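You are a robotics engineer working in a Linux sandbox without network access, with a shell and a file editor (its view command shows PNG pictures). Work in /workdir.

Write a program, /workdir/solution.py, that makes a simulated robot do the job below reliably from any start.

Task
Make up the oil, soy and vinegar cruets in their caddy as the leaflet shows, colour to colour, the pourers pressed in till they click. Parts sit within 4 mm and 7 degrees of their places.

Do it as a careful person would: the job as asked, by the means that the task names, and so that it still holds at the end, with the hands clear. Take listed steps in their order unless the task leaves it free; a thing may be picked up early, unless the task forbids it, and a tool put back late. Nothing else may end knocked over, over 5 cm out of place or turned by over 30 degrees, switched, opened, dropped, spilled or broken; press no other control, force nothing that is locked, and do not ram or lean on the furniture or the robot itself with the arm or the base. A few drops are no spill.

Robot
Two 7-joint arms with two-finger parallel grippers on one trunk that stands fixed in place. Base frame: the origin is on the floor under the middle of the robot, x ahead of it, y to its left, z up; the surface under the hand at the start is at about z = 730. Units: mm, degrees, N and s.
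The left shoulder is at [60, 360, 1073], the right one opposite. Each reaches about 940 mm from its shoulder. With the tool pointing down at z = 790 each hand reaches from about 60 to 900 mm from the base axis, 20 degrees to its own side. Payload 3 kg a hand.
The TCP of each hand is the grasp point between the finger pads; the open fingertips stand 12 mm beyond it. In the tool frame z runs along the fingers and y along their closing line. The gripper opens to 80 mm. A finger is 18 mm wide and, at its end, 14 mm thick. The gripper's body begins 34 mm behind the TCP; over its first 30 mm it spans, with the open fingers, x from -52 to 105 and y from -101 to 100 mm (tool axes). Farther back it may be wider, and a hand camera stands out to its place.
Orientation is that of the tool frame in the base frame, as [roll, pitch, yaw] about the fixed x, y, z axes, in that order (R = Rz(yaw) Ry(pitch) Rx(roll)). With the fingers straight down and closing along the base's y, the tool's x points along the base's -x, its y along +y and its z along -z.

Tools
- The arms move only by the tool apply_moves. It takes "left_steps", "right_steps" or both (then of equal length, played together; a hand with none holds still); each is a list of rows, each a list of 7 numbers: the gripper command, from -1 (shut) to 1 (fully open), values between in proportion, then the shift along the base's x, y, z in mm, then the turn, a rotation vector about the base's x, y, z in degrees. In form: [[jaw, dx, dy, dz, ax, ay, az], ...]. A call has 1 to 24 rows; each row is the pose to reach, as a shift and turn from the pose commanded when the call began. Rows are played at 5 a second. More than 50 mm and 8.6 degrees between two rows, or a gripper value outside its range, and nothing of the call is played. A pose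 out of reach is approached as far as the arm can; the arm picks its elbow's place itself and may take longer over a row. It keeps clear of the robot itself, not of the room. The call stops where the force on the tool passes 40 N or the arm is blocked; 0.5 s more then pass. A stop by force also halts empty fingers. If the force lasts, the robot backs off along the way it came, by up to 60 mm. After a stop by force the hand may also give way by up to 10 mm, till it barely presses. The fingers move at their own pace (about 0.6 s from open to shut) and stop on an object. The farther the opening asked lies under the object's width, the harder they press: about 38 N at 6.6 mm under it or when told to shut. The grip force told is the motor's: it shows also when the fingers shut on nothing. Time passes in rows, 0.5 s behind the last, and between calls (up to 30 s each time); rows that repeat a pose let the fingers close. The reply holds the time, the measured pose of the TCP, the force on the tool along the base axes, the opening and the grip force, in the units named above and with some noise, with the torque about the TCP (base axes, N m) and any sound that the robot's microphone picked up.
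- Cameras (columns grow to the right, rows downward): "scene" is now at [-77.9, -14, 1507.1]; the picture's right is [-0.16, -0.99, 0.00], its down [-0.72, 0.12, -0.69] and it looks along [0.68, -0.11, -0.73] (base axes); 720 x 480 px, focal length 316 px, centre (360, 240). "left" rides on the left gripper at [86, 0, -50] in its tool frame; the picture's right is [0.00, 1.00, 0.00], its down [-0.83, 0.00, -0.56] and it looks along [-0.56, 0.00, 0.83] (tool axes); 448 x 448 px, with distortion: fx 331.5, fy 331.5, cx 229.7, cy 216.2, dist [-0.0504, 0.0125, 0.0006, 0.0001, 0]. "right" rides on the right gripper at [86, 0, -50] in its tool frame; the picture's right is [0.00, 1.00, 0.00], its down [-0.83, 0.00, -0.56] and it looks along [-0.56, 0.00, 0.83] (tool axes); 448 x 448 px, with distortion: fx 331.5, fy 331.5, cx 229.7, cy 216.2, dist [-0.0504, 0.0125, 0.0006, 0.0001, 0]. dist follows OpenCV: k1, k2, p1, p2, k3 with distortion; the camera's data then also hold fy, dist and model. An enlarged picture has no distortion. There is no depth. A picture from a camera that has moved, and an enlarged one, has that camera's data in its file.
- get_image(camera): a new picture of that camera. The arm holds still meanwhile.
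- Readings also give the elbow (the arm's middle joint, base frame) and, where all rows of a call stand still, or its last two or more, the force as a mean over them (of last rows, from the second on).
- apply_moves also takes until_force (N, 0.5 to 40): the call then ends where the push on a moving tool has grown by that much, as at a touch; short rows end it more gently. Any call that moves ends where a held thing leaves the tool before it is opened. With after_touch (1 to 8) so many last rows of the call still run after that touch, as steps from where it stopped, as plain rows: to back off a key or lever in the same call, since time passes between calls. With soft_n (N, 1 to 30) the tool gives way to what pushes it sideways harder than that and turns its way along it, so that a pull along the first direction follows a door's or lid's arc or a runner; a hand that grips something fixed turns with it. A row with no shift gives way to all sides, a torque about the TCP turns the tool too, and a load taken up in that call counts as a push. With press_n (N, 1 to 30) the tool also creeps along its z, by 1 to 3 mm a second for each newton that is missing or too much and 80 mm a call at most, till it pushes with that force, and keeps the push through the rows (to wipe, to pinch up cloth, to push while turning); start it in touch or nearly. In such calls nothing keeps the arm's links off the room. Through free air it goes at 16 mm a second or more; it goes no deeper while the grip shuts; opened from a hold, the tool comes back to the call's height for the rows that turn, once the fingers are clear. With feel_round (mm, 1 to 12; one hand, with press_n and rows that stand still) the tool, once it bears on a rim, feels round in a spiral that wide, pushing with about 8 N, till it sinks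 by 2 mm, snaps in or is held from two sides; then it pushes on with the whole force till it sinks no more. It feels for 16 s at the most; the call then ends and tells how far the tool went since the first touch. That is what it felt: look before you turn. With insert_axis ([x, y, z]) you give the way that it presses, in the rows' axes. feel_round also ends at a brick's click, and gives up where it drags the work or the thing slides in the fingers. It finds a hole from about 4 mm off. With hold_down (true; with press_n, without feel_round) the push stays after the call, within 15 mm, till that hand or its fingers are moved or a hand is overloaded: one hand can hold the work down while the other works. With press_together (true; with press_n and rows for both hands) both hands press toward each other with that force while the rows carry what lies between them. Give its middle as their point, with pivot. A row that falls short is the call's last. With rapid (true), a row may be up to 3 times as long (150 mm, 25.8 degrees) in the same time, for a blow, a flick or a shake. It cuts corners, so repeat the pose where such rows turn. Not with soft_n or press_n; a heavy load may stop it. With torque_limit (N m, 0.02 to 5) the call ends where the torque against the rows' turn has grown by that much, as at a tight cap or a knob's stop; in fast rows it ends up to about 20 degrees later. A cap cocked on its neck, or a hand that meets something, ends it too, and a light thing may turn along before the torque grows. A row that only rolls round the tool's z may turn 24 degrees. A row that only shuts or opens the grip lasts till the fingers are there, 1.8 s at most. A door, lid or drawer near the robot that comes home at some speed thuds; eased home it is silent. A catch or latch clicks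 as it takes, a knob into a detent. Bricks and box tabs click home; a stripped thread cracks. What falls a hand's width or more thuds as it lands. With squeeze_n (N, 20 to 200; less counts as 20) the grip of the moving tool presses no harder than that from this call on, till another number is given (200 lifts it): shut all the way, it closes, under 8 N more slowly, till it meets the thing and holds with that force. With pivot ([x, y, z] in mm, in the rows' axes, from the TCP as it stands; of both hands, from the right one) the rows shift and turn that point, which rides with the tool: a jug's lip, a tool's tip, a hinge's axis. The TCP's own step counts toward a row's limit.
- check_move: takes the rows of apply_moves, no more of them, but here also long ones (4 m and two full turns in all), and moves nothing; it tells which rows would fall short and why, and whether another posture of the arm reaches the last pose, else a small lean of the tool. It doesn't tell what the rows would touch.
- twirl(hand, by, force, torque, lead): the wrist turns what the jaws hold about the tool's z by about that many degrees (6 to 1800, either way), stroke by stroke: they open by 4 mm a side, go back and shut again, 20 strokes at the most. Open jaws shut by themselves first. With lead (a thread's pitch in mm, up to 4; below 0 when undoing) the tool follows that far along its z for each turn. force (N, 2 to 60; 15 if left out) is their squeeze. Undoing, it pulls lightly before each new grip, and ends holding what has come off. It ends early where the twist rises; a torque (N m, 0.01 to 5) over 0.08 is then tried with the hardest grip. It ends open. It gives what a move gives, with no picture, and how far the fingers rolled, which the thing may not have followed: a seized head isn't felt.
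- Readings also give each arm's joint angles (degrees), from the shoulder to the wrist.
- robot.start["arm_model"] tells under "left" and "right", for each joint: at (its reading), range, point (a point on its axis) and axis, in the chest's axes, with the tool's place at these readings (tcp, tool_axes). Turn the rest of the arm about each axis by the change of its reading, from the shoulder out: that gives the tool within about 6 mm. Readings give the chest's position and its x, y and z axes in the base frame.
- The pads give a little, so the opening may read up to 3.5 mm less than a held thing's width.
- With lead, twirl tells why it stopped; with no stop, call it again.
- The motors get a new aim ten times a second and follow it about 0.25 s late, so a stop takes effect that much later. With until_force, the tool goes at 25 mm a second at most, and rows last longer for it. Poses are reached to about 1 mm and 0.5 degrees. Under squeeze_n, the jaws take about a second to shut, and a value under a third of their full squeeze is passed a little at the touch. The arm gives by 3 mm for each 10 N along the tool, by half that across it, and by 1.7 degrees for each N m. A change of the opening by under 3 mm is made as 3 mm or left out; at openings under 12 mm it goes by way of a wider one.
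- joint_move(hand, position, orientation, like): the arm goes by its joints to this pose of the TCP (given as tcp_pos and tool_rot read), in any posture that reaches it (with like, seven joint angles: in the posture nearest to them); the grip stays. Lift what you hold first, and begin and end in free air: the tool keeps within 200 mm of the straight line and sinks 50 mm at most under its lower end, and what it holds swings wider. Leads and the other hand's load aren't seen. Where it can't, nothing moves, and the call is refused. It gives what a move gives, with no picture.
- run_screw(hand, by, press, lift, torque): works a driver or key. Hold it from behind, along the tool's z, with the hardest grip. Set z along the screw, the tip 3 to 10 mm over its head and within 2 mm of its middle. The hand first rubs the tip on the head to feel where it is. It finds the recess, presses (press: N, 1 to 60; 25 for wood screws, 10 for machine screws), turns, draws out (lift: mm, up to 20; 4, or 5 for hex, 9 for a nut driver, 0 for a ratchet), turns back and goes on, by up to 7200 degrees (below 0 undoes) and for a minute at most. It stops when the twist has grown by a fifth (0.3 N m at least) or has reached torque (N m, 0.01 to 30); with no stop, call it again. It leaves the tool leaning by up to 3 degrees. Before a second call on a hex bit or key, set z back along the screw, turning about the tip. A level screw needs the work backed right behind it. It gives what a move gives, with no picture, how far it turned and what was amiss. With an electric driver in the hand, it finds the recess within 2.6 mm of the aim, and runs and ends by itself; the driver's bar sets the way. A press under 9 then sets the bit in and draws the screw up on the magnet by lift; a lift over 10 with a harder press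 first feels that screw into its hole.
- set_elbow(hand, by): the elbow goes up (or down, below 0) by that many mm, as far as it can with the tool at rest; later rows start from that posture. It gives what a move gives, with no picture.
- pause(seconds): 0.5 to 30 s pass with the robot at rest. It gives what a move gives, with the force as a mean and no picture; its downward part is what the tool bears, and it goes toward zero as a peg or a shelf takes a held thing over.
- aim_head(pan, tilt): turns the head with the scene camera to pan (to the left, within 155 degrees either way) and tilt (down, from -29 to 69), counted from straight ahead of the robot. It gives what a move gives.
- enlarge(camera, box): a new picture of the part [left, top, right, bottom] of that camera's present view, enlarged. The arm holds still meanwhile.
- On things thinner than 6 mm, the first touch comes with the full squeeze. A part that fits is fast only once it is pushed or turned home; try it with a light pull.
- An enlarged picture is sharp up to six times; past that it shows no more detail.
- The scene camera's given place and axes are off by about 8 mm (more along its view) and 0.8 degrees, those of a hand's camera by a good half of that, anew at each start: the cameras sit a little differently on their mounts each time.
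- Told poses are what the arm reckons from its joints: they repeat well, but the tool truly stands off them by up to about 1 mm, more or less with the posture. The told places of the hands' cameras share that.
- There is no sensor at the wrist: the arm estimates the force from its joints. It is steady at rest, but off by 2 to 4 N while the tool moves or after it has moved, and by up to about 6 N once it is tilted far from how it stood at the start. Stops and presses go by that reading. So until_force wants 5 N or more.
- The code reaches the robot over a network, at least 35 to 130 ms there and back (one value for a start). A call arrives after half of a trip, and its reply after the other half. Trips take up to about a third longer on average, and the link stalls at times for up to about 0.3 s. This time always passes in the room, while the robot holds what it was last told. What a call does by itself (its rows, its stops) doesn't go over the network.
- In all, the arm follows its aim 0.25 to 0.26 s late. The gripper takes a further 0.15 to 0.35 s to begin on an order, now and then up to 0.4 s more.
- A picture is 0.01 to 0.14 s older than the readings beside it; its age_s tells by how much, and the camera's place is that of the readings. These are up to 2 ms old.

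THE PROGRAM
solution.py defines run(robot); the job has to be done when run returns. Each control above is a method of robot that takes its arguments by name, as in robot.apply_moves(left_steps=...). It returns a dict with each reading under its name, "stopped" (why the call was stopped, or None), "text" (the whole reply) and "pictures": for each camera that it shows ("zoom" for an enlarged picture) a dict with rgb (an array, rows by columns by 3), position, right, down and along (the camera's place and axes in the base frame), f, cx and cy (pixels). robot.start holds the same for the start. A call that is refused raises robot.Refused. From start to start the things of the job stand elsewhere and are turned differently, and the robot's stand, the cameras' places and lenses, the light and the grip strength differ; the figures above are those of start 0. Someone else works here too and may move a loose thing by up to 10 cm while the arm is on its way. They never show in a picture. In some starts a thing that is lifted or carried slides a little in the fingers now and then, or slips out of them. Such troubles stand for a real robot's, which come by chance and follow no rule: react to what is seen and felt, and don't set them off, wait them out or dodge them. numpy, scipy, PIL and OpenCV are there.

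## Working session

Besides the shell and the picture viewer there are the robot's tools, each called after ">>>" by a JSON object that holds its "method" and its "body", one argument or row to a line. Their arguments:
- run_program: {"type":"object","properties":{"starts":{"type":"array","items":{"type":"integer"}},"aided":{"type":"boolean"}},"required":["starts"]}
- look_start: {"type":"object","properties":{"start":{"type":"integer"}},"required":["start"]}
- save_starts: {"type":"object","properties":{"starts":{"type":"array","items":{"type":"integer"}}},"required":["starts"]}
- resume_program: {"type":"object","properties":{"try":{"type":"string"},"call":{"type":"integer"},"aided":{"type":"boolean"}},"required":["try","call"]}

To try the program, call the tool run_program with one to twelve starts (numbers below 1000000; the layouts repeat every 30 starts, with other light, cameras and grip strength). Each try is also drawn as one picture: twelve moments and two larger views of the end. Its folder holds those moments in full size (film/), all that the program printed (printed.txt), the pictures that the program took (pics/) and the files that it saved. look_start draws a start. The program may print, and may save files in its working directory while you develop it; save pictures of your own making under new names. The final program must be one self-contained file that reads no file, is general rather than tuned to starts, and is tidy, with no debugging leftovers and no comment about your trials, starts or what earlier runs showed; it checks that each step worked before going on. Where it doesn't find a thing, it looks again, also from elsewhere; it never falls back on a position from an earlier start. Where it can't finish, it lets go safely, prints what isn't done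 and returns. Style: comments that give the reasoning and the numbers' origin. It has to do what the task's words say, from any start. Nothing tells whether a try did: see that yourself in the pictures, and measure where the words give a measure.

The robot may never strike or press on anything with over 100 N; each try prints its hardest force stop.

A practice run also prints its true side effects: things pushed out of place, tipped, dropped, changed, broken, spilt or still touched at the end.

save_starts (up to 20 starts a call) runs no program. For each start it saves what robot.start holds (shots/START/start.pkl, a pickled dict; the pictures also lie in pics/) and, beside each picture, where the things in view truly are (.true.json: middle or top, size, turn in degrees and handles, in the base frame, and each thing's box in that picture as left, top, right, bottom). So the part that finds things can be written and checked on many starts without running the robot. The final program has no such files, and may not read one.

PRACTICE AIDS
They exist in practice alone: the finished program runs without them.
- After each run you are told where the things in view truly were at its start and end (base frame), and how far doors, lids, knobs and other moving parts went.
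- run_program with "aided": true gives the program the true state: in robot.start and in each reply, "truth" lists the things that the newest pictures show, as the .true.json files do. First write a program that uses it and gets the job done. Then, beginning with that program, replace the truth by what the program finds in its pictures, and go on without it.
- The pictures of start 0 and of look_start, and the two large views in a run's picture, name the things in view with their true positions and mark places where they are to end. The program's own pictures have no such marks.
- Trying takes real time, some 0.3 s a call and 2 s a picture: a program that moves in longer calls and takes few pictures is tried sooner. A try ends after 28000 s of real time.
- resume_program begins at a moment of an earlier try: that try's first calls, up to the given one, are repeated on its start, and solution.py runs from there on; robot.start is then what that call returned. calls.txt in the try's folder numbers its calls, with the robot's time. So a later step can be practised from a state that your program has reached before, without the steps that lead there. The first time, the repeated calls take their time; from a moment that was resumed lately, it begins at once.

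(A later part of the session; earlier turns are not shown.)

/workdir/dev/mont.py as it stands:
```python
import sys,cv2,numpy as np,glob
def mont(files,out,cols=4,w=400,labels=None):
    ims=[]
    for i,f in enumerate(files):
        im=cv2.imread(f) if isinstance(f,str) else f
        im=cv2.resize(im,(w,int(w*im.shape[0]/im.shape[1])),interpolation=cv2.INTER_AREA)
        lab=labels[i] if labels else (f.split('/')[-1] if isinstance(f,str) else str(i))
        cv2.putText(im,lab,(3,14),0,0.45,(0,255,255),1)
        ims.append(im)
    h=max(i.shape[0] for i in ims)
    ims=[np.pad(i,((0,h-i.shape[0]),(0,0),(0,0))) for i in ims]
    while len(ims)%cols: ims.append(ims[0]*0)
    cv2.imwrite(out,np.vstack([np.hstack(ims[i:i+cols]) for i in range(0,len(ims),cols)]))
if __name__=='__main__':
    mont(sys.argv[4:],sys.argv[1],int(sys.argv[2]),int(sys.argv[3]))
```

```bash
cd /workdir && cat dev/src/c_find.py dev/dv.py dev/t_find.py dev/explib.py dev/e3.py
```

```text
# ---------------------------------------------------------------- finding things

COLOURS = ('red', 'green', 'blue')
BOARD_TOP = TABLE + 12
BOARD_HALF = np.array([170.0, 400.0])
# For each shape: the height of its painted band, the least and most area (mm2) that it shows,
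# and how far the middle of that patch may lie from the band's own.
MARKS = {CRUET: (47, 250, 6000, 27), RING: (6, 150, 2600, 10), POURER: (24, 100, 2000, 8), CAP: (15.5, 90, 1500, 10),
         WELL: (28, 60, 2500, 40)}


def grid(*ranges):
    return np.stack(np.meshgrid(*ranges, indexing='ij'), -1).reshape(-1, len(ranges))


def span(half, step):
    return np.arange(-round(half / step), round(half / step) + 1) * float(step)


def rest_poses(shape):
    """The ways a shape comes to rest: its axis, and the height of its band over what it lies on."""
    poses = [(UP, MARKS[shape][0])]
    if shape in (CRUET, POURER, CAP):
        poses += [(heading(yaw), shape.radius) for yaw in range(0, 360 if shape is POURER else 180, 15)]
    if shape is POURER:    # tipped onto its stopper
        poses += [(unit(heading(yaw) + 0.47 * UP), 17.5) for yaw in range(0, 360, 30)]
    if shape is RING:      # half off the board
        poses += [(unit(UP + 0.5 * heading(yaw)), 14) for yaw in range(0, 360, 90)]
    return poses


def patches(view, colour):
    """Middles and pixel counts of the picture's patches of a colour."""
    rgb = cv2.GaussianBlur(view.rgb.astype(np.float32), (0, 0), 0.8)
    if colour == 'black':
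        # Dark against the surroundings: a closing of about 45 mm wipes a cap out, and leaves shadows.
        size = int(45 * view.f / max(view.eye[2] - TABLE, 100)) | 1
        light = rgb.max(-1) + 8
        mask = light < 0.55 * cv2.morphologyEx(light, cv2.MORPH_CLOSE, np.ones((size, size), np.uint8))
        mask &= np.max([tint(rgb, c) for c in COLOURS], 0) < 0.35
        mask = cv2.morphologyEx(mask.astype(np.uint8), cv2.MORPH_OPEN, np.ones((size // 8 | 1,) * 2, np.uint8))
    else:
        mask = cv2.morphologyEx((tint(rgb, colour) > 0.35).astype(np.uint8), cv2.MORPH_CLOSE, np.ones((3, 3), np.uint8))
    _, _, stats, middles = cv2.connectedComponentsWithStats(mask)
    return zip(middles[1:], stats[1:, cv2.CC_STAT_AREA])


def match(thing, views, shifts, others=()):
    """For each shift of the thing, 0 to 1: how well the painted edges of its outline meet the views.
    One view alone gives two thirds at most, so that agreement between views wins."""
    total, weight = np.zeros(len(shifts)), 0.5
    for view in views:
        if (abs(view.project(thing.middle) - view.size / 2) > 0.6 * view.size).any():
            continue
        scale = view.scale(thing.middle)
        points, normals, paint, other = thing.outline(view.eye, thing.shape.radius / 5)
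        painted = paint >= BLACK
        if painted.sum() < 8:
            continue
        keep = painted & view.shows(points, [*others, *([view.held] if view.held else [])])
        if keep.sum() < 0.3 * painted.sum():
            continue
        moves = view.project(thing.middle + shifts) - view.project(thing.middle)
        image, side = view.rgb.astype(np.float32), max(1.7 * scale, 1.8) * normals[keep]
        inner, outer = (view.sample(image, view.project(points[keep] + k * side)[:, None] + moves) for k in (-1, 1))
        total += contrast(inner, outer, paint[keep], other[keep], thing.colour).sum(0) / painted.sum()
        weight += keep.sum() / painted.sum()
    return total / weight


def search(shape, colour, views, known, allowed, levels=(TABLE, BOARD_TOP)):
    """Places where the views show such a thing, as (score, thing), the best first.
    Patches that a known thing explains are passed over, and so are places that allowed() rejects."""
    band, least, most, play = MARKS[shape]
    near = grid(span(play, max(2, play / 10)), span(play, max(2, play / 10)), [0])
    close = grid(span(6, 2), span(6, 2), span(4, 4))
    found = []
    for view in views:
        for pixel, count in patches(view, colour):
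            spot, ray = view.on_level(pixel, BOARD_TOP + 12), view.rays(pixel[None])
            if not (least < count * view.scale(spot) ** 2 < most and view.shows(spot[None])[0]):
                continue
            if any(t.cast(view.eye, ray)[1][0] == (BLACK if colour == 'black' else COLOUR) and
                   colour in ('black', t.colour) for t in known):
                continue
            if any(score > 0.5 and np.linalg.norm(np.cross(t.at(band) - view.eye, ray[0])) < play + 2
                   for score, t in found):
                continue
            poses = []
            for axis, height in rest_poses(shape):
                spot = view.on_level(pixel, np.mean(levels) + height)
                if allowed(spot):
                    thing = Thing(shape, colour, spot - band * axis, axis)
                    scores = match(thing, [view], near)
                    poses.append((scores.max() + 0.05 * (axis is UP), height, thing.moved(near[scores.argmax()])))
            options = []
            for score, height, thing in sorted(poses, key=lambda pose: -pose[0])[:3]:
                sight = thing.at(band) - view.eye
                for level in levels if score > 0.2 else ():
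                    option = thing.moved(sight * (level + height - thing.at(band)[2]) / sight[2])
                    scores = match(option, views, close, known)
                    options.append((scores.max(), option.moved(close[scores.argmax()])))
            if options:
                found.append(max(options, key=lambda option: option[0]))
    best = []
    for score, thing in sorted(found, key=lambda option: -option[0]):
        if all(np.linalg.norm(thing.at(band) - t.at(band)) > 1.7 * shape.radius for _, t in best):
            best.append((score, thing))
    return best


def flipped(thing):
    """The same thing end for end, about its painted band."""
    band = MARKS[thing.shape][0]
    return Thing(thing.shape, thing.colour, thing.at(2 * band), -thing.axis)


def best_layout(score, views, start, stages):
    """Coarse-to-fine search for the (x, y, yaw) of a flat layout; stages are (half ranges, steps)."""
    best = np.array(start, float)
    for halves, steps in stages:
        trials = best + grid(*map(span, halves, steps))
        ahead, left = heading(trials[:, 2])[:, None], heading(trials[:, 2] + 90)[:, None]

        def place(local):
            return trials[:, None] * [1, 1, 0] + local[:, :1] * ahead + local[:, 1:2] * left + local[:, 2:] * UP

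        best = trials[sum(score(view, place) for view in views).argmax()]
    return best


def read(view, image, points):
    """The image's values at points, and whether these lie in the frame and clear of the fingers."""
    pixels = view.project(points)
    seen = ((pixels > 0) & (pixels < view.size - 1)).all(-1)
    seen &= (pixels[..., 1] < 0.68 * view.size[1]) | (abs(pixels[..., 0] / view.size[0] - 0.5) < 0.23)
    return view.sample(image, pixels), seen


def find_board(views, guess):
    """The board's (x, y, yaw): its outline is where yellow bamboo gives way to the grey table."""
    rim = np.array([[x, y, BOARD_TOP] for x in (-170, 170) for y in span(380, 40)] +
                   [[x, y, BOARD_TOP] for x in span(150, 20) for y in (-400, 400)], float)
    outward = np.c_[np.sign(rim[:, :2]) * (abs(rim[:, :2]) == BOARD_HALF), np.zeros(len(rim))]

    def score(view, place):
        yellow = cv2.GaussianBlur(np.log((view.rgb[..., 1] + 10.0) / (view.rgb[..., 2] + 10.0)), (0, 0), 1.0)
        yellow = yellow.astype(np.float32)
        total = 0
        for gap in (2.5, 12):    # the wide gap draws the coarse search in, the narrow one sets the edge
            (inner, seen), (outer, also) = (read(view, yellow, place(rim + k * gap * outward)) for k in (-1, 1))
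            total = total + (np.clip(inner - outer, -0.3, 0.3) * seen * also).sum(1)
        return total

    return best_layout(score, views, guess, [((100, 100, 6), (10, 10, 1.5)), ((10, 10, 1.2), (2, 2, 0.3)),
                                             ((1.5, 1.5, 0.2), (0.5, 0.5, 0.1))])


LEAFLET_LEAN = np.array([np.sin(np.radians(28)), 0, np.cos(np.radians(28))])    # up its face


def find_leaflet(views, board):
    """The (x, y, yaw) of the leaflet's lower edge, from its three large cruets and its view from above."""
    marks = {colour: np.array([[0, cruet, TABLE] + up * LEAFLET_LEAN for up in (50, 60, 70, 80)] +
                              [[0, disc + side, TABLE] + 64 * LEAFLET_LEAN for side in (-6, 6)])
             for colour, cruet, disc in zip(COLOURS, (66, 25, -14), (-81, -126, -171))}

    def score(view, place):
        rgb = cv2.GaussianBlur(view.rgb.astype(np.float32), (0, 0), 2.0)
        return sum(np.multiply(*read(view, np.clip(tint(rgb, colour), 0, 0.5), place(points))).sum(1)
                   for colour, points in marks.items())

    behind = np.r_[board[:2] + (BOARD_HALF[0] + 40) * heading(board[2])[:2], board[2]]
    return best_layout(score, views, behind, [((60, 560, 10), (10, 10, 5)), ((10, 10, 4), (2, 2, 1))])
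# dev helpers: load sources and logged pictures
import glob,pickle,json,sys,os,time
for _f in sorted(glob.glob('/workdir/dev/src/*.py')): exec(compile(open(_f).read(),_f,'exec'))
np.set_printoptions(precision=2,suppress=True,linewidth=160)
def load_log(d,mounts=None):
    log=pickle.load(open(d+'/log.pkl','rb'))
    files=sorted(f for f in glob.glob(d+'/pics/*.png') if not os.path.basename(f).startswith('000'))
    mounts=mounts or {'left':Mount(),'right':Mount()}
    out=[]
    for e,f in zip(log,files):
        h=e['cam']; p=dict(e['pic'],rgb=cv2.imread(f)[:,:,::-1]); o=e['o']
        v=View(p,mounts[h],np.array(o[h+'_tcp_pos']),Rotation.from_euler('xyz',o[h+'_tool_rot'],degrees=True).as_matrix(),o[h+'_width'])
        v.tag=e['tag']; v.hand=h; v.file=f; v.o=o; out.append(v)
    return out,mounts
def draw(view,things,reach=None,others=(),gain=1.0,k=1):
    im=cv2.resize((255*(view.rgb[:,:,::-1]/255.)**(1/gain)).astype(np.uint8),None,fx=k,fy=k,interpolation=cv2.INTER_CUBIC)
    for t in things:
        if reach:
            P,N,off,w,paint=find_edges(view,t,max(reach,1.5*view.scale(t.middle)),others)
            for q,ww in zip(view.project(P+off[:,None]*N),w):
                if ww>0.3: cv2.circle(im,tuple(((q+.5)*k*4-2).astype(int)),5,(255,0,255),-1,shift=2)
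        else: P=t.outline(view.eye,max(1,1.5*view.scale(t.middle)))[0]
        for q in view.project(P): cv2.circle(im,tuple(((q+.5)*k*4-2).astype(int)),3,(255,255,0),-1,shift=2)
    return im
sys.path.insert(0,'/workdir/dev')
from mont import mont
def truth(s):
    th={}
    for c in ['scene','left','right']:
        for t in json.load(open(f'/workdir/shots/{s%30}/pics/000_{c}.true.json'))['things']: th[(t['name'],tuple(t['centre']))]=t
    return list(th.values())
exec(open('/workdir/dev/dv.py').read())
NAMES={'oil cruet':CRUET,'soy cruet':CRUET,'vinegar cruet':CRUET,'drip ring':RING,'pourer':POURER,'dust cap':CAP}
def onboard(p): return 330<p[0]<1030 and abs(p[1])<850
for s in map(int,sys.argv[1:]):
    t0=time.time()
    V,M=load_log(f'runs/007_start{s}'); tr=truth(s)
    W=[]
    for c in COLOURS:
        r=search(WELL,c,V,[],onboard,levels=(BOARD_TOP,)); W.append(r[0][1]); print(s,'well',c,[round(a,2) for a,_ in r[:3]],end=';')
    pri=[[(UP,0,742,.2)]+[(e,h,w.foot@e,3) for e in np.eye(3)[:2] for h in (-500,500)] for w in W]
    for h in M:
        sh=fit(W,[v for v in V if v.hand==h],(8,4,2),priors=pri,mount=M[h])
    print(np.array(sh),[w.at(40) for w in W],'%.1fs'%(time.time()-t0))
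    mid=W[1].at(40); d=W[0].at(40)-W[2].at(40); yaw=np.degrees(np.arctan2(d[1],d[0]))-90
    b=find_board(V,[mid[0],mid[1],yaw]); l=find_leaflet(V,b); print('  board',b,'leaflet',l+[96.5,0,0],[t['centre'] for t in tr if t['name'][:4] in('long','crue')],'%.1fs'%(time.time()-t0))
    def allowed(p): return onboard(p) and not(p[0]>l[0]+5 and abs(p[1]-l[1])<215)
    known=list(W)
    for shape,cols in ((CRUET,COLOURS),(RING,COLOURS),(POURER,COLOURS),(CAP,['black'])):
        for c in cols:
            r=search(shape,c,V,known,allowed); n=3 if shape is CAP else 1
            for sc,t in r[:n]:
                sh=fit([t],V,(4,2),others=known)[0]
                if shape is CRUET and t.tilt>45:
                    f=flipped(t); s2=fit([f],V,(4,2),others=known)[0]; print('[flip %.2f %.2f]'%(sh,s2),end='')
                    if s2>sh: t,sh=f,s2
                known.append(t)
                e=min(np.linalg.norm(t.middle-x['centre']) for x in tr if NAMES.get(x['name']) is shape)
                print(' %s%s %.2f/%.2f e%.0f t%.0f'%(shape.name[:2],c[0],sc,sh,e,t.tilt),'!!' if e>6 else '',end='')
            print('(%s)'%','.join('%.2f'%a for a,_ in r[n:n+1]),end=';')
    print(' %.1fs'%(time.time()-t0))
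import numpy as np, pickle, cv2
from scipy.spatial.transform import Rotation as Rot
DOWN=np.array([[-1.,0,0],[0,1,0],[0,0,-1]])
def rz(a): return Rot.from_euler('z',a,degrees=True).as_matrix()
def ry(a): return Rot.from_euler('y',a,degrees=True).as_matrix()
def rx(a): return Rot.from_euler('x',a,degrees=True).as_matrix()
CAMP=np.array([86.,0,-50]); CAMA=np.array([-0.56,0,0.83]); CAMA/=np.linalg.norm(CAMA)
class X:
    def __init__(s,robot):
        s.r=robot; s.o=dict(robot.start); s.jaw={'left':1,'right':1}; s.log=[]; s.n=0
    def upd(s,o):
        s.n+=1
        s.o.update({k:v for k,v in o.items() if k!='pictures'}); return o
    def pose(s,h): return np.array(s.o[h+'_tcp_pos'],float), Rot.from_euler('xyz',s.o[h+'_tool_rot'],degrees=True).as_matrix()
    def move(s,h,p=None,R=None,jaw=None,step=40,astep=7,hold=1,**kw):
        if jaw is not None: s.jaw[h]=jaw
        while True:
            p0,R0=s.pose(h)
            d=(np.array(p,float) if p is not None else p0)-p0
            w=Rot.from_matrix((R if R is not None else R0)@R0.T).as_rotvec(degrees=True)
            n=max(1,int(np.ceil(max(np.linalg.norm(d)/step,np.linalg.norm(w)/astep))))
            m=min(n,24-hold)
            rows=[[s.jaw[h],*(d*(i+1)/n),*(w*(i+1)/n)] for i in range(m)]
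            if m==n: rows+=[rows[-1]]*hold
            o=s.upd(s.r.apply_moves(**{h+'_steps':[[float(x) for x in r] for r in rows]},**kw))
            if o['stopped']: print('STOP',h,o['stopped']); return o
            if m==n: break
        p1,R1=s.pose(h)
        if p is not None and np.linalg.norm(p1-p)>3 and not kw: print('short',h,p,p1,o['text'][-300:])
        return o
    def grip(s,h,w,**kw):
        s.jaw[h]=w/40-1
        return s.upd(s.r.apply_moves(**{h+'_steps':[[s.jaw[h],0,0,0,0,0,0]]*3},**kw))
    def pic(s,c,tag=''):
        o=s.r.get_image(camera=c); s.n+=1; p=o['pictures'][c]; s.keep(c,p,tag); return p
    def keep(s,c,p,tag):
        s.log.append(dict(tag=tag,cam=c,n=s.n,pic={k:v for k,v in p.items() if k!='rgb'},o={k:v for k,v in s.o.items() if k not in('pictures','arm_model','text')}))
        pickle.dump(s.log,open('log.pkl','wb'))
    def zoom(s,c,P,rad,tag=''):
        if c=='scene': cam=s.scene
        else:
            p,R=s.pose(c); c0=s.r.start['pictures'][c]
            p0=np.array(s.r.start[c+'_tcp_pos']); R0=Rot.from_euler('xyz',s.r.start[c+'_tool_rot'],degrees=True).as_matrix()
            T=R@R0.T
            cam=dict(c0,position=p+T@(c0['position']-p0),right=T@c0['right'],down=T@c0['down'],along=T@c0['along'])
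        d=np.array(P)-cam['position']; z=d@cam['along']
        u=cam['cx']+cam['f']*(d@cam['right'])/z; v=cam['cy']+cam['f']*(d@cam['down'])/z; r=cam['f']*rad/z
        H,W=cam['rgb'].shape[:2]
        box=[int(max(0,u-r)),int(max(0,v-r)),int(min(W,u+r)),int(min(H,v+r))]
        o=s.r.enlarge(camera=c,box=box); s.n+=1; p=o['pictures']['zoom']; s.keep(c,p,tag); return p
    def aim(s,h,P,R,dist):
        s.move(h,np.array(P)-R@(CAMP+CAMA*dist),R)
def both(x,L,Rr):
    rows={}
    ds={}
    for h,(p,R) in (('left',L),('right',Rr)):
        p0,R0=x.pose(h); ds[h]=(np.array(p,float)-p0,Rot.from_matrix(R@R0.T).as_rotvec(degrees=True))
    n=int(np.ceil(max(max(np.linalg.norm(d)/45,np.linalg.norm(w)/8) for d,w in ds.values())))
    for h,(d,w) in ds.items():
        rows[h+'_steps']=[[1,*map(float,d*min(1,(i+1)/n)),*map(float,w*min(1,(i+1)/n))] for i in range(n+1)]
    o=x.upd(x.r.apply_moves(**rows))
    if o['stopped'] or 'short' in o['text']: print(o['stopped'],o['text'][-400:])
def run(robot):
    x=X(robot)
    for (X0,Z,t),ys in (((450,1090,0),(120,360,600)),((650,1060,20),(600,360,120))):
        for y in ys:
            R=ry(t)@DOWN
            both(x,([X0,y,Z],R),([X0,y-720,Z],R))
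            x.pic('left','survey'); x.pic('right','survey')
```

```bash
cd /workdir && python3 tab.py | head -150; cat tab.py; cat shots/0/pics/000_scene.true.json | head -c 3500
```

```text
== 0 [499.1, 192.2, 1041.2] [607.1, -229.7, 1071.6] [-9.2, 46.6] [ -77.9  -14.  1507.1] [-0.0, 0.1, 1073.0]
   bottle c (653 -120 762 y-90 t0);   drip rin (505 -373 748 y159 t0) (574 -563 736 y-165 t0) (632 -342 748 y-77 t0);   dust cap (737 -433 757 y-75 t0) (800 -431 757 y66 t0) (866 -41 745 y12 t0);   long bam (673 -120 745 y-90 t0);   oil crue (680 246 812 y144 t0);   pourer (671 -505 758 y6 t90) (759 -385 758 y152 t90) (770 -253 758 y-165 t90);   soy crue (708 112 812 y-147 t0);   vinegar  (511 -111 812 y104 t0);
== 1 [616.6, 290.7, 1057.9] [536.0, -159.7, 989.9] [-3.2, 43.2] [ -73.8   -5.  1512.5] [0.1, 0.1, 1072.9]
   bottle c (653 -70 762 y-90 t0);   drip rin (581 -328 748 y-46 t0) (585 -514 736 y143 t0) (622 -426 748 y-68 t0);   dust cap (652 -330 757 y-104 t0) (801 -60 757 y80 t0) (803 -461 757 y76 t0);   long bam (673 -70 745 y-90 t0);   oil crue (736 212 812 y-177 t0);   pourer (724 -331 759 y18 t90) (731 -266 758 y119 t90) (734 -434 759 y-31 t90);   soy crue (678 328 812 y117 t0);   vinegar  (614 213 812 y126 t0);
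== 2 [578.7, 292.9, 1020.1] [576.9, -190.2, 1093.8] [-5.7, 46.3] [ -76.9   -8.8 1507.7] [-0.0, 0.1, 1072.8]
   bottle c (653 -120 762 y-90 t0);   drip rin (494 -373 744 y-135 t26) (557 -132 748 y-148 t0) (579 -462 748 y145 t0);   dust cap (734 -174 757 y-153 t0) (772 -498 757 y-176 t0) (821 -448 757 y-32 t0);   long bam (673 -120 745 y-90 t0);   oil crue (752 194 812 y92 t0);   pourer (674 -441 758 y93 t90) (712 -512 758 y34 t90) (883 -210 751 y-164 t65);   soy crue (664 229 812 y97 t0);   vinegar  (565 115 812 y-178 t0);
== 3 [484.5, 201.9, 1025.4] [617.8, -300.5, 1073.0] [-8.6, 45.6] [ -76.7  -13.1 1508.8] [0.2, -0.2, 1072.9]
   bottle c (653 -120 762 y-90 t0);   cruet le (943 -420 863 y-90 t0);   drip rin (506 -133 748 y109 t0) (518 -453 748 y156 t0) (556 -527 745 y-82 t29);   dust cap (735 -356 757 y21 t0) (763 -418 757 y170 t0) (854 -21 745 y148 t0);   long bam (673 -120 745 y-90 t0);   oil crue (645 165 812 y147 t0);   pourer (676 -525 746 y-167 t89) (701 -422 758 y179 t90) (804 -175 758 y-117 t90);   soy crue (744 163 812 y-147 t0);   vinegar  (540 -64 812 y170 t0);
== 4 [517.4, 455.4, 1004.5] [443.2, -530.2, 1074.2] [11.4, 44.0] [ -74.2   18.1 1509.3] [0.1, 0.1, 1072.9]
   drip rin (545 90 745 y-131 t28) (564 -227 748 y64 t0) (639 -281 748 y-50 t0);   dust cap (804 -288 757 y-79 t0) (854 160 757 y-26 t0) (866 -329 745 y36 t0);   green tr (473 -685 745 y-90 t0);   oil crue (804 406 812 y85 t0);   pourer (714 -177 758 y78 t90) (785 -216 758 y112 t90) (859 76 758 y6 t90);   soy crue (717 371 812 y-70 t0);   vinegar  (573 325 812 y32 t0);
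== 5 [558.4, 406.5, 1074.5] [542.9, -95.1, 1056.4] [2.6, 46.7] [ -77.     3.9 1507. ] [0.1, 0.1, 1073.0]
   bottle c (653 30 762 y-90 t0);   drip rin (511 -373 744 y13 t26) (536 -148 748 y-23 t0) (580 -363 748 y-31 t0);   dust cap (720 -241 757 y83 t0) (774 -27 757 y-35 t0) (819 -244 757 y-90 t0);   long bam (673 30 745 y-90 t0);   oil crue (728 426 812 y-90 t0);   pourer (649 -329 759 y136 t90) (669 -222 758 y-28 t90) (875 -8 746 y-68 t95);   soy crue (782 282 812 y-106 t0);   vinegar  (555 189 812 y123 t0);
== 6 [468.0, 318.3, 1085.3] [634.2, -226.1, 992.2] [-5.7, 44.9] [ -75.2   -9.  1509.5] [0.0, -0.2, 1073.0]
   bottle c (703 -70 762 y-90 t0);   cruet le (993 -370 863 y-90 t0);   drip rin (575 -348 748 y-66 t0) (584 -238 748 y71 t0) (603 -418 748 y36 t0);   dust cap (722 -360 757 y-66 t0) (770 -424 757 y104 t0) (800 -260 757 y-113 t0);   long bam (723 -70 745 y-90 t0);   oil crue (852 276 812 y21 t0);   pourer (717 -576 747 y90 t90) (808 -88 758 y146 t90) (821 -533 747 y139 t90);   soy crue (778 418 756 y2 t90);   vinegar  (603 75 812 y134 t0);
== 7 [531.8, 310.3, 1043.7] [581.7, -170.8, 1063.5] [-11.2, 45.8] [ -77.6  -17.1 1508.4] [0.0, -0.2, 1073.2]
   bottle c (653 -120 762 y-90 t0);   drip rin (497 -384 746 y-137 t31) (539 -80 748 y18 t0) (559 -474 748 y57 t0);   dust cap (725 -200 757 y-90 t0) (756 -394 757 y-124 t0) (823 -389 757 y93 t0);   long bam (673 -120 745 y-90 t0);   oil crue (823 200 812 y-145 t0);   pourer (670 -538 746 y-12 t90) (728 -503 758 y89 t90) (749 -81 758 y-88 t90);   soy crue (730 157 812 y146 t0);   vinegar  (591 107 812 y-100 t0);
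== 8 [502.7, 373.0, 1046.9] [482.6, -47.2, 1030.6] [-0.2, 43.5] [-7.3900e+01 -4.0000e-01  1.5119e+03] [-0.1, -0.1, 1073.1]
   bottle c (703 30 762 y-90 t0);   drip rin (556 -254 748 y-36 t0) (571 134 748 y-127 t0) (578 -343 748 y-117 t0);   dust cap (702 -388 738 y-180 t90) (774 -212 757 y114 t0) (800 77 757 y132 t0);   long bam (723 30 745 y-90 t0);   oil crue (791 420 812 y-170 t0);   pourer (695 -293 759 y125 t90) (708 -148 759 y-67 t90) (834 -108 759 y-119 t90);   soy crue (753 269 812 y78 t0);   vinegar  (647 358 812 y71 t0);
== 9 [554.3, 102.2, 1044.4] [514.1, -363.8, 1012.0] [-17.5, 49.8] [ -83.9  -25.3 1502.5] [0.1, 0.1, 1072.9]
   bottle c (653 -220 762 y-90 t0);   drip rin (531 -567 748 y24 t0) (538 -658 736 y90 t0) (563 -110 748 y-134 t0);   dust cap (716 -575 757 y22 t0) (726 -519 757 y142 t0) (761 -441 757 y-44 t0);   long bam (673 -220 745 y-90 t0);   oil crue (729 146 812 y-177 t0);   pourer (658 -498 758 y65 t90) (714 -700 751 y133 t65) (906 -274 747 y172 t90);   soy crue (645 -21 812 y114 t0);   vinegar  (404 -75 756 y-87 t90);
== 10 [583.6, 370.8, 1058.4] [520.2, -103.7, 989.9] [-0.6, 45.2] [-7.5500e+01 -1.0000e+00  1.5093e+03] [-0.0, 0.1, 1072.9]
   bottle c (653 -70 762 y-90 t0);   drip rin (510 -327 748 y99 t0) (556 -108 748 y150 t0) (580 -441 748 y29 t0);   dust cap (740 -331 757 y-98 t0) (746 -385 757 y173 t0) (796 -197 757 y-10 t0);   long bam (673 -70 745 y-90 t0);   oil crue (695 293 812 y-164 t0);   pourer (662 -317 758 y-146 t90) (757 -446 758 y-3 t90) (873 -56 746 y-101 t90);   soy crue (755 194 812 y153 t0);   vinegar  (513 54 812 y103 t0);
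== 11 [629.4, 178.9, 1014.3] [570.2, -250.4, 1018.4] [-9.9, 48.4] [ -79.8  -14.7 1504.5] [0.0, 0.1, 1073.1]
   bottle c (653 -120 762 y-90 t0);   drip rin (522 -308 748 y-167 t0) (531 -374 748 y110 t0) (553 -466 748 y-171 t0);   dust cap (650 -329 757 y-17 t0) (732 -223 757 y-127 t0) (792 -511 757 y-90 t0);   long bam (673 -120 745 y-90 t0);   oil crue (938 194 755 y-91 t91);   pourer (728 -395 758 y-124 t90) (733 -499 758 y26 t90) (744 -326 758 y-114 t90);   soy crue (724 274 812 y62 t0);   vinegar  (416 -276 756 y90 t90);
== 12 [499.4, 425.3, 1085.3] [419.3, -576.9, 1062.2] [-1.8, 45.8] [ -76.1   -2.7 1508.4] [-0.0, 0.0, 1072.8]
   drip rin (508 -238 748 y-165 t0) (544 24 748 y60 t0) (575 -278 748 y-54 t0);   dust cap (764 -323 757 y93 t0) (769 -287 757 y-76 t0) (862 108 738 y93 t90);   green tr (423 -735 745 y-90 t0);   oil crue (682 357 812 y-143 t0);   pourer (655 -316 758 y142 t90) (758 -205 758 y82 t90) (793 105 758 y74 t90);   soy crue (784 279 812 y-19 t0);   vinegar  (517 -56 812 y81 t0);
== 13 [587.8, 166.1, 1068.8] [499.8, -261.3, 1060.9] [-14.9, 45.4] [ -75.9  -23.5 1506.2] [0.0, 0.0, 1073.0]
   bottle c (653 -220 762 y-90 t0);   drip rin (509 -557 748 y53 t0) (555 -404 748 y118 t0) (582 -528 748 y25 t0);   dust cap (674 -585 757 y-12 t0) (760 -234 757 y27 t0) (798 -605 757 y156 t0);   long bam (673 -220 745 y-90 t0);   oil crue (809 61 812 y-121 t0);   pourer (646 -414 758 y-179 t90) (775 -133 758 y-54 t90) (787 -457 758 y-171 t90);   soy crue (668 27 812 y27 t0);   vinegar  (570 34 812 y-114 t0);
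== 14 [611.8, 318.8, 1070.8] [480.0, -71.1, 997.5] [-5.9, 47.7] [ -78.4   -9.  1505.5] [-0.2, -0.1, 1072.9]
   bottle c (653 -20 762 y-90 t0);   drip rin (518 -356 748 y114 t0) (523 -43 748 y-55 t0) (548 -272 748 y115 t0);   dust cap (704 -441 738 y0 t89) (810 -437 745 y179 t0) (812 -93 757 y-17 t0);   long bam (673 -20 745 y-90 t0);   oil crue (743 273 812 y96 t0);   pourer (705 -329 759 y-92 t90) (770 -122 759 y-26 t90) (790 -354 758 y-88 t90);   soy crue (840 368 812 y-139 t0);   vinegar  (505 131 812 y-26 t0);
== 15 [583.9, 339.2, 984.8] [557.6, -232.9, 1015.9] [-8.6, 45.6] [ -76.8  -13.2 1508.8] [0.3, 0.0, 1073.1]
   bottle c (653 -70 762 y-90 t0);   cruet le (943 -370 863 y-90 t0);   drip rin (429 -498 736 y-148 t0) (518 -229 748 y87 t0) (526 -359 748 y83 t0);   dust cap (738 -317 757 y11 t0) (819 -428 757 y-38 t0) (820 73 757 y-165 t0);   long bam (673 -70 745 y-90 t0);   oil crue (800 312 812 y5 t0);   pourer (657 -433 758 y85 t90) (748 -124 758 y87 t90) (767 -367 758 y-12 t90);   soy crue (690 245 812 y138 t0);   vinegar  (534 -41 812 y53 t0);
== 16 [562.2, 332.1, 1069.8] [687.8, -126.5, 1077.1] [-8.1, 47.1] [ -78.2  -12.3 1506.4] [0.1, 0.1, 1073.0]
   bottle c (653 -20 762 y-90 t0);   cruet le (947 -311 863 y-90 t0);   drip rin (498 -58 746 y76 t33) (509 -427 743 y56 t23) (572 -385 748 y2 t0);   dust cap (695 -413 757 y-35 t0) (751 -254 757 y-137 t0) (788 -82 757 y8 t0);   long bam (673 -20 745 y-90 t0);   oil crue (769 256 812 y155 t0);   pourer (646 -333 758 y80 t90) (737 -360 758 y-16 t90) (794 -149 758 y-87 t90);   soy crue (683 305 812 y176 t0);   vinegar  (578 289 812 y100 t0);
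== 17 [554.9, 359.5, 1018.5] [584.7, -216.1, 1042.1] [-10.4, 45.3] [ -77.   -16.  1509.3] [0.1, -0.1, 1072.9]
   bottle c (653 -120 762 y-90 t0);   drip rin (561 -435 748 y-127 t0) (584 -540 742 y89 t18) (612 -356 748 y121 t0);   dust cap (735 -372 757 y154 t0) (748 -142 757 y-40 t0) (792 -509 757 y39 t0);   long bam (673 -120 745 y-90 t0);   oil crue (711 279 812 y159 t0);   pourer (675 -519 759 y-142 t90) (681 -351 759 y102 t90) (790 -82 759 y27 t90);   soy crue (836 143 812 y146 t0);   vinegar  (604 136 812 y-126 t0);
== 18 [513.3, 440.6, 999.3] [598.7, -8.8, 1083.3] [7.8, 45.6] [ -76.7   12.  1508.7] [-0.0, 0.0, 1073.0]
   bottle c (653 80 762 y-90 t0);   drip rin (505 -218 748 y-169 t0) (505 -17 748 y117 t0) (588 -205 748 y22 t0);   dust cap (691 -311 757 y-10 t0) (745 34 757 y69 t0) (764 -205 757 y-67 t0);   long bam (673 80 745 y-90 t0);   oil crue (708 572 756 y-1 t90);   pourer (710 -218 758 y25 t90) (746 -284 758 y-40 t90) (829 74 758 y28 t90);   soy crue (790 379 812 y55 t0);   vinegar  (557 128 812 y-139 t0);
== 19 [545.7, 412.1, 1038.2] [429.8, -559.4, 1074.8] [0.2, 44.5] [-7.4800e+01  3.0000e-01  1.5105e+03] [0.1, -0.1, 1072.9]
   drip rin (522 -303 748 y-87 t0) (551 -415 736 y21 t0) (560 -125 748 y-18 t0);   dust cap (697 -369 757 y-53 t0) (756 -98 757 y92 t0) (803 -287 757 y-40 t0);   green tr (423 -735 745 y-90 t0);   oil crue (839 382 812 y-134 t0);   pourer (725 -254 758 y-167 t90) (730 -195 758 y107 t90) (778 -369 758 y35 t90);   soy crue (691 409 812 y-75 t0);   vinegar  (610 285 812 y-73 t0);
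== 20 [475.3, 462.6, 1036.3] [483.7, -38.6, 1006.2] [-0.6, 45.7] [-7.5900e+01 -1.0000e+00  1.5086e+03] [-0.0, 0.1, 1073.0]
   bottle c (653 30 762 y-90 t0);   drip rin (496 -283 745 y31 t28) (527 124 748 y23 t0) (589 -259 748 y91 t0);   dust cap (703 -297 757 y169 t0) (741 134 757 y-154 t0) (816 -358 757 y-20 t0);   long bam (673 30 745 y-90 t0);   oil crue (728 528 756 y178 t90);   pourer (738 -357 758 y-125 t90) (745 65 758 y65 t90) (757 -213 758 y54 t90);   soy crue (788 298 812 y-67 t0);   vinegar  (636 328 812 y-15 t0);
== 21 [534.5, 290.8, 1048.2] [524.2, -139.7, 1017.9] [-4.2, 45.5] [ -76.    -6.5 1508.8] [0.1, 0.2, 1072.9]
   bottle c (653 -20 762 y-90 t0);   drip rin (522 -322 748 y155 t0) (558 -189 748 y-30 t0) (582 -438 742 y78 t19);   dust cap (677 -397 757 y9 t0) (738 34 757 y-39 t0) (747 -345 757 y139 t0);   long bam (673 -20 745 y-90 t0);   oil crue (825 281 812 y-143 t0);   pourer (651 -213 758 y65 t90) (721 -407 758 y80 t90) (793 -139 758 y1 t90);   soy crue (711 238 812 y158 t0);   vinegar  (547 -18 812 y-139 t0);
== 22 [479.6, 292.4, 1049.6] [619.7, -171.5, 1085.6] [-9.2, 44.7] [ -76.2  -14.2 1510.1] [-0.1, -0.0, 1073.0]
   bottle c (653 -120 762 y-90 t0);   drip rin (514 -518 746 y-60 t31) (520 -98 748 y-31 t0) (588 -390 748 y-90 t0);   dust cap (643 -369 757 y78 t0) (751 -52 757 y96 t0) (764 -545 738 y4 t89);   long bam (673 -120 745 y-90 t0);   oil crue (687 188 812 y73 t0);   pourer (705 -508 758 y166 t90) (735 -161 758 y121 t90) (737 -382 758 y175 t90);   soy crue (823 128 812 y-98 t0);   vinegar  (556 152 812 y91 t0);
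== 23 [557.6, 289.1, 1094.0] [572.9, -247.4, 993.1] [-10.9, 46.0] [ -77.8  -16.6 1508.1] [-0.1, -0.2, 1073.0]
   bottle c (653 -120 762 y-90 t0);   cruet le (943 -420 863 y-90 t0);   drip rin (485 -273 742 y114 t19) (525 -382 748 y-2 t0) (526 -490 748 y-122 t0);   dust cap (644 -494 757 y85 t0) (714 -528 745 y156 t0) (824 -109 757 y-158 t0);   long bam (673 -120 745 y-90 t0);   oil crue (737 199 812 y162 t0);   pourer (798 -359 759 y32 t90) (818 -470 758 y-61 t90) (866 -24 746 y60 t90);   soy crue (786 117 812 y100 t0);   vinegar  (516 55 812 y36 t0);
== 24 [434.6, 368.3, 1005.5] [435.7, -547.5, 1054.7] [1.4, 48.9] [ -79.1    2.1 1503.7] [-0.1, 0.0, 1073.1]
   bottle c (653 80 762 y-90 t0);   drip rin (514 -78 748 y51 t0) (554 -338 742 y-90 t18) (590 -180 748 y7 t0);   dust cap (645 -87 757 y136 t0) (758 -234 757 y-64 t0);   green tr (423 -685 745 y-90 t0);   oil crue (750 409 812 y42 t0);   pourer (669 -280 758 y148 t90) (735 34 758 y148 t90) (738 -331 747 y-39 t90);   soy crue (771 318 812 y49 t0);   vinegar  (405 191 756 y-90 t90);
== 25 [583.5, 339.2, 1084.9] [573.7, -231.4, 1024.2] [-10.8, 45.1] [ -77.   -16.5 1509.5] [-0.0, -0.2, 1072.9]
   bottle c (653 -120 762 y-90 t0);   drip rin (499 -433 746 y-114 t34) (532 -325 748 y93 t0) (572 -539 742 y-122 t18);   dust cap (675 -446 757 y1 t0) (714 -405 757 y30 t0) (768 -339 757 y0 t0);   long bam (673 -120 745 y-90 t0);   oil crue (761 214 812 y-115 t0);   pourer (707 -549 747 y-94 t90) (736 -469 758 y99 t90) (757 -193 758 y136 t90);   soy crue (825 129 812 y48 t0);   vinegar  (638 122 812 y17 t0);
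== 26 [382.1, 354.7, 1043.7] [482.3, -49.5, 985.6] [4.6, 45.2] [ -75.8    7.  1509.3] [-0.0, 0.0, 1073.1]
   bottle c (703 80 762 y-90 t0);   drip rin (555 -258 748 y165 t0) (556 31 748 y128 t0) (638 -294 748 y-33 t0);   dust cap (826 -228 757 y-156 t0) (868 -156 757 y49 t0) (874 105 757 y-173 t0);   long bam (723 80 745 y-90 t0);   oil crue (848 438 812 y-157 t0);   pourer (694 -110 758 y-89 t90) (731 -301 758 y164 t90) (804 133 758 y76 t90);   soy crue (726 327 812 y-15 t0);   vinegar  (558 217 812 y-126 t0);
== 27 [497.5, 376.9, 1089.8] [479.7, -71.6, 1032.9] [-4.8, 44.2] [ -74.9   -7.5 1510.9] [0.0, 0.2, 1073.0]
   bottle c (653 -20 762 y-90 t0);   drip rin (522 -430 744 y97 t25) (556 -370 748 y-13 t0) (638 -207 748 y73 t0);   dust cap (672 -418 757 y-61 t0) (816 -358 757 y-118 t0) (825 -29 757 y34 t0);   long bam (673 -20 745 y-90 t0);   oil crue (745 229 812 y-152 t0);   pourer (718 -278 758 y75 t90) (755 -158 758 y-53 t90) (780 -280 758 y-179 t90);   soy crue (648 327 812 y-5 t0);   vinegar  (561 185 812 y-77 t0);
== 28 [603.9, 129.2, 1043.4] [528.5, -237.3, 1018.0] [-8.3, 45.4] [ -76.6  -12.8 1509.1] [-0.0, 0.1, 1072.9]
   bottle c (653 -220 762 y-90 t0);   drip rin (528 -601 748 y41 t0) (541 -501 748 y153 t0) (621 -419 748 y-91 t0);   dust cap (697 -637 738 y180 t89) (770 -243 757 y-41 t0) (816 -608 757 y-23 t0);   long bam (673 -220 745 y-90 t0);   oil crue (684 286 755 y178 t91);   pourer (730 -548 759 y49 t90) (788 -555 759 y-104 t90) (838 -238 759 y-53 t90);   soy crue (668 86 812 y160 t0);   vinegar  (547 -184 812 y-47 t0);
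== 29 [502.3, 365.3, 1044.0] [520.6, -97.8, 1073.8] [-2.3, 44.8] [ -75.2   -3.6 1509.9] [-0.2, 0.0, 1073.0]
   bottle c (653 -20 762 y-90 t0);   drip rin (508 -404 748 y11 t0) (514 -150 748 y78 t0) (519 -327 748 y-111 t0);   dust cap (654 -273 757 y-178 t0) (756 -349 757 y68 t0) (763 10 757 y149 t0);   long bam (673 -20 745 y-90 t0);   oil crue (750 219 812 y144 t0);   pourer (738 -438 747 y-155 t90) (751 -227 759 y-142 t90) (803 -264 758 y68 t90);   soy crue (938 313 756 y-88 t90);   vinegar  (527 183 812 y45 t0);
import json,pickle,glob
for s in range(30):
    th={}
    for c in ['scene','left','right']:
        for t in json.load(open(f'shots/{s}/pics/000_{c}.true.json'))['things']:
            th[(t['name'],tuple(t['centre']))]=t
    d=pickle.load(open(f'shots/{s}/start.pkl','rb'))
    print('==',s,d['left_tcp_pos'],d['right_tcp_pos'],d['head pan, tilt'],d['pictures']['scene']['position'],d['chest position'])
    by={}
    for k,t in sorted(th.items()):
        by.setdefault(t['name'],[]).append('(%d %d %d y%d t%d)'%(*t['centre'],t['yaw'],t['tilt']))
    for k,v in by.items(): print('  ',k[:8],*v, end=';')
    print()
{"time_s": 0.0, "things": [{"name": "oil cruet", "centre": [680.0, 246.0, 812.0], "size": [52.0, 52.0, 140.0], "yaw": 144.0, "tilt": 0, "foot_top_z": [742.0, 882.0], "box": [234, 213, 258, 252]}, {"name": "drip ring", "centre": [632.0, -342.0, 748.0], "size": [41.0, 41.0, 12.0], "yaw": -77.0, "tilt": 0, "foot_top_z": [742.0, 754.0], "box": [418, 229, 431, 240]}, {"name": "dust cap", "centre": [866.0, -41.0, 745.0], "size": [17.0, 17.0, 31.0], "yaw": 12.0, "tilt": 0, "foot_top_z": [730.0, 761.0], "box": [328, 198, 333, 206]}, {"name": "soy cruet", "centre": [708.0, 112.0, 812.0], "size": [52.0, 52.0, 140.0], "yaw": -147.0, "tilt": 0, "foot_top_z": [742.0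, 882.0], "box": [279, 202, 298, 241]}, {"name": "drip ring", "centre": [574.0, -563.0, 736.0], "size": [41.0, 41.0, 12.0], "yaw": -165.0, "tilt": 0, "foot_top_z": [730.0, 742.0], "box": [486, 236, 499, 247]}, {"name": "dust cap", "centre": [800.0, -431.0, 757.0], "size": [17.0, 17.0, 31.0], "yaw": 66.0, "tilt": 0, "foot_top_z": [742.0, 773.0], "box": [432, 195, 437, 203]}, {"name": "vinegar cruet", "centre": [511.0, -111.0, 812.0], "size": [52.0, 52.0, 140.0], "yaw": 104.0, "tilt": 0, "foot_top_z": [742.0, 882.0], "box": [355, 238, 373, 278]}, {"name": "drip ring", "centre": [505.0, -373.0, 748.0], "size": [41.0, 41.0, 12.0], "yaw": 159.0, "tilt": 0, "foot_top_z": [742.0, 754.0], "box": [439, 255, 453, 268]}, {"name": "dust cap", "centre": [737.0, -433.0, 757.0], "size": [17.0, 17.0, 31.0], "yaw": -75.0, "tilt": 0, "foot_top_z": [742.0, 773.0], "box": [437, 205, 443, 214]}, {"name": "pourer", "centre": [770.0, -253.0, 758.0], "size": [33.0, 33.0, 64.0], "yaw": -165.0, "tilt": 90, "foot_top_z": [742.0, 775.0], "box": [385, 203, 396, 216]}, {"name": "pourer", "centre": [759.0, -385.0, 758.0], "size": [33.0, 33.0, 64.0], "yaw": 152.0, "tilt": 90, "foot_top_z": [742.0, 775.0], "box": [421, 201, 431, 214]}, {"name": "pourer", "centre": [671.0, -505.0, 758.0], "size": [33.0, 33.0, 64.0], "yaw": 6.0, "tilt": 90, "foot_top_z": [742.0, 775.0], "box": [460, 212, 472, 226]}, {"name": "bottle caddy", "centre": [653.0, -120.0, 762.0], "size": [270.0, 90.0, 40.0], "yaw": -90.0, "tilt": 0, "foot_top_z": [742.0, 782.0], "box": [319, 221, 402, 253]}, {"name": "long bamboo board", "centre": [673.0, -120.0, 745.0], "size": [800.0, 340.0, 31.0], "yaw": -90.0, "tilt": 0, "foot_top_z": [730.0, 761.0], "box": [234, 193, 489, 294]}]}
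```

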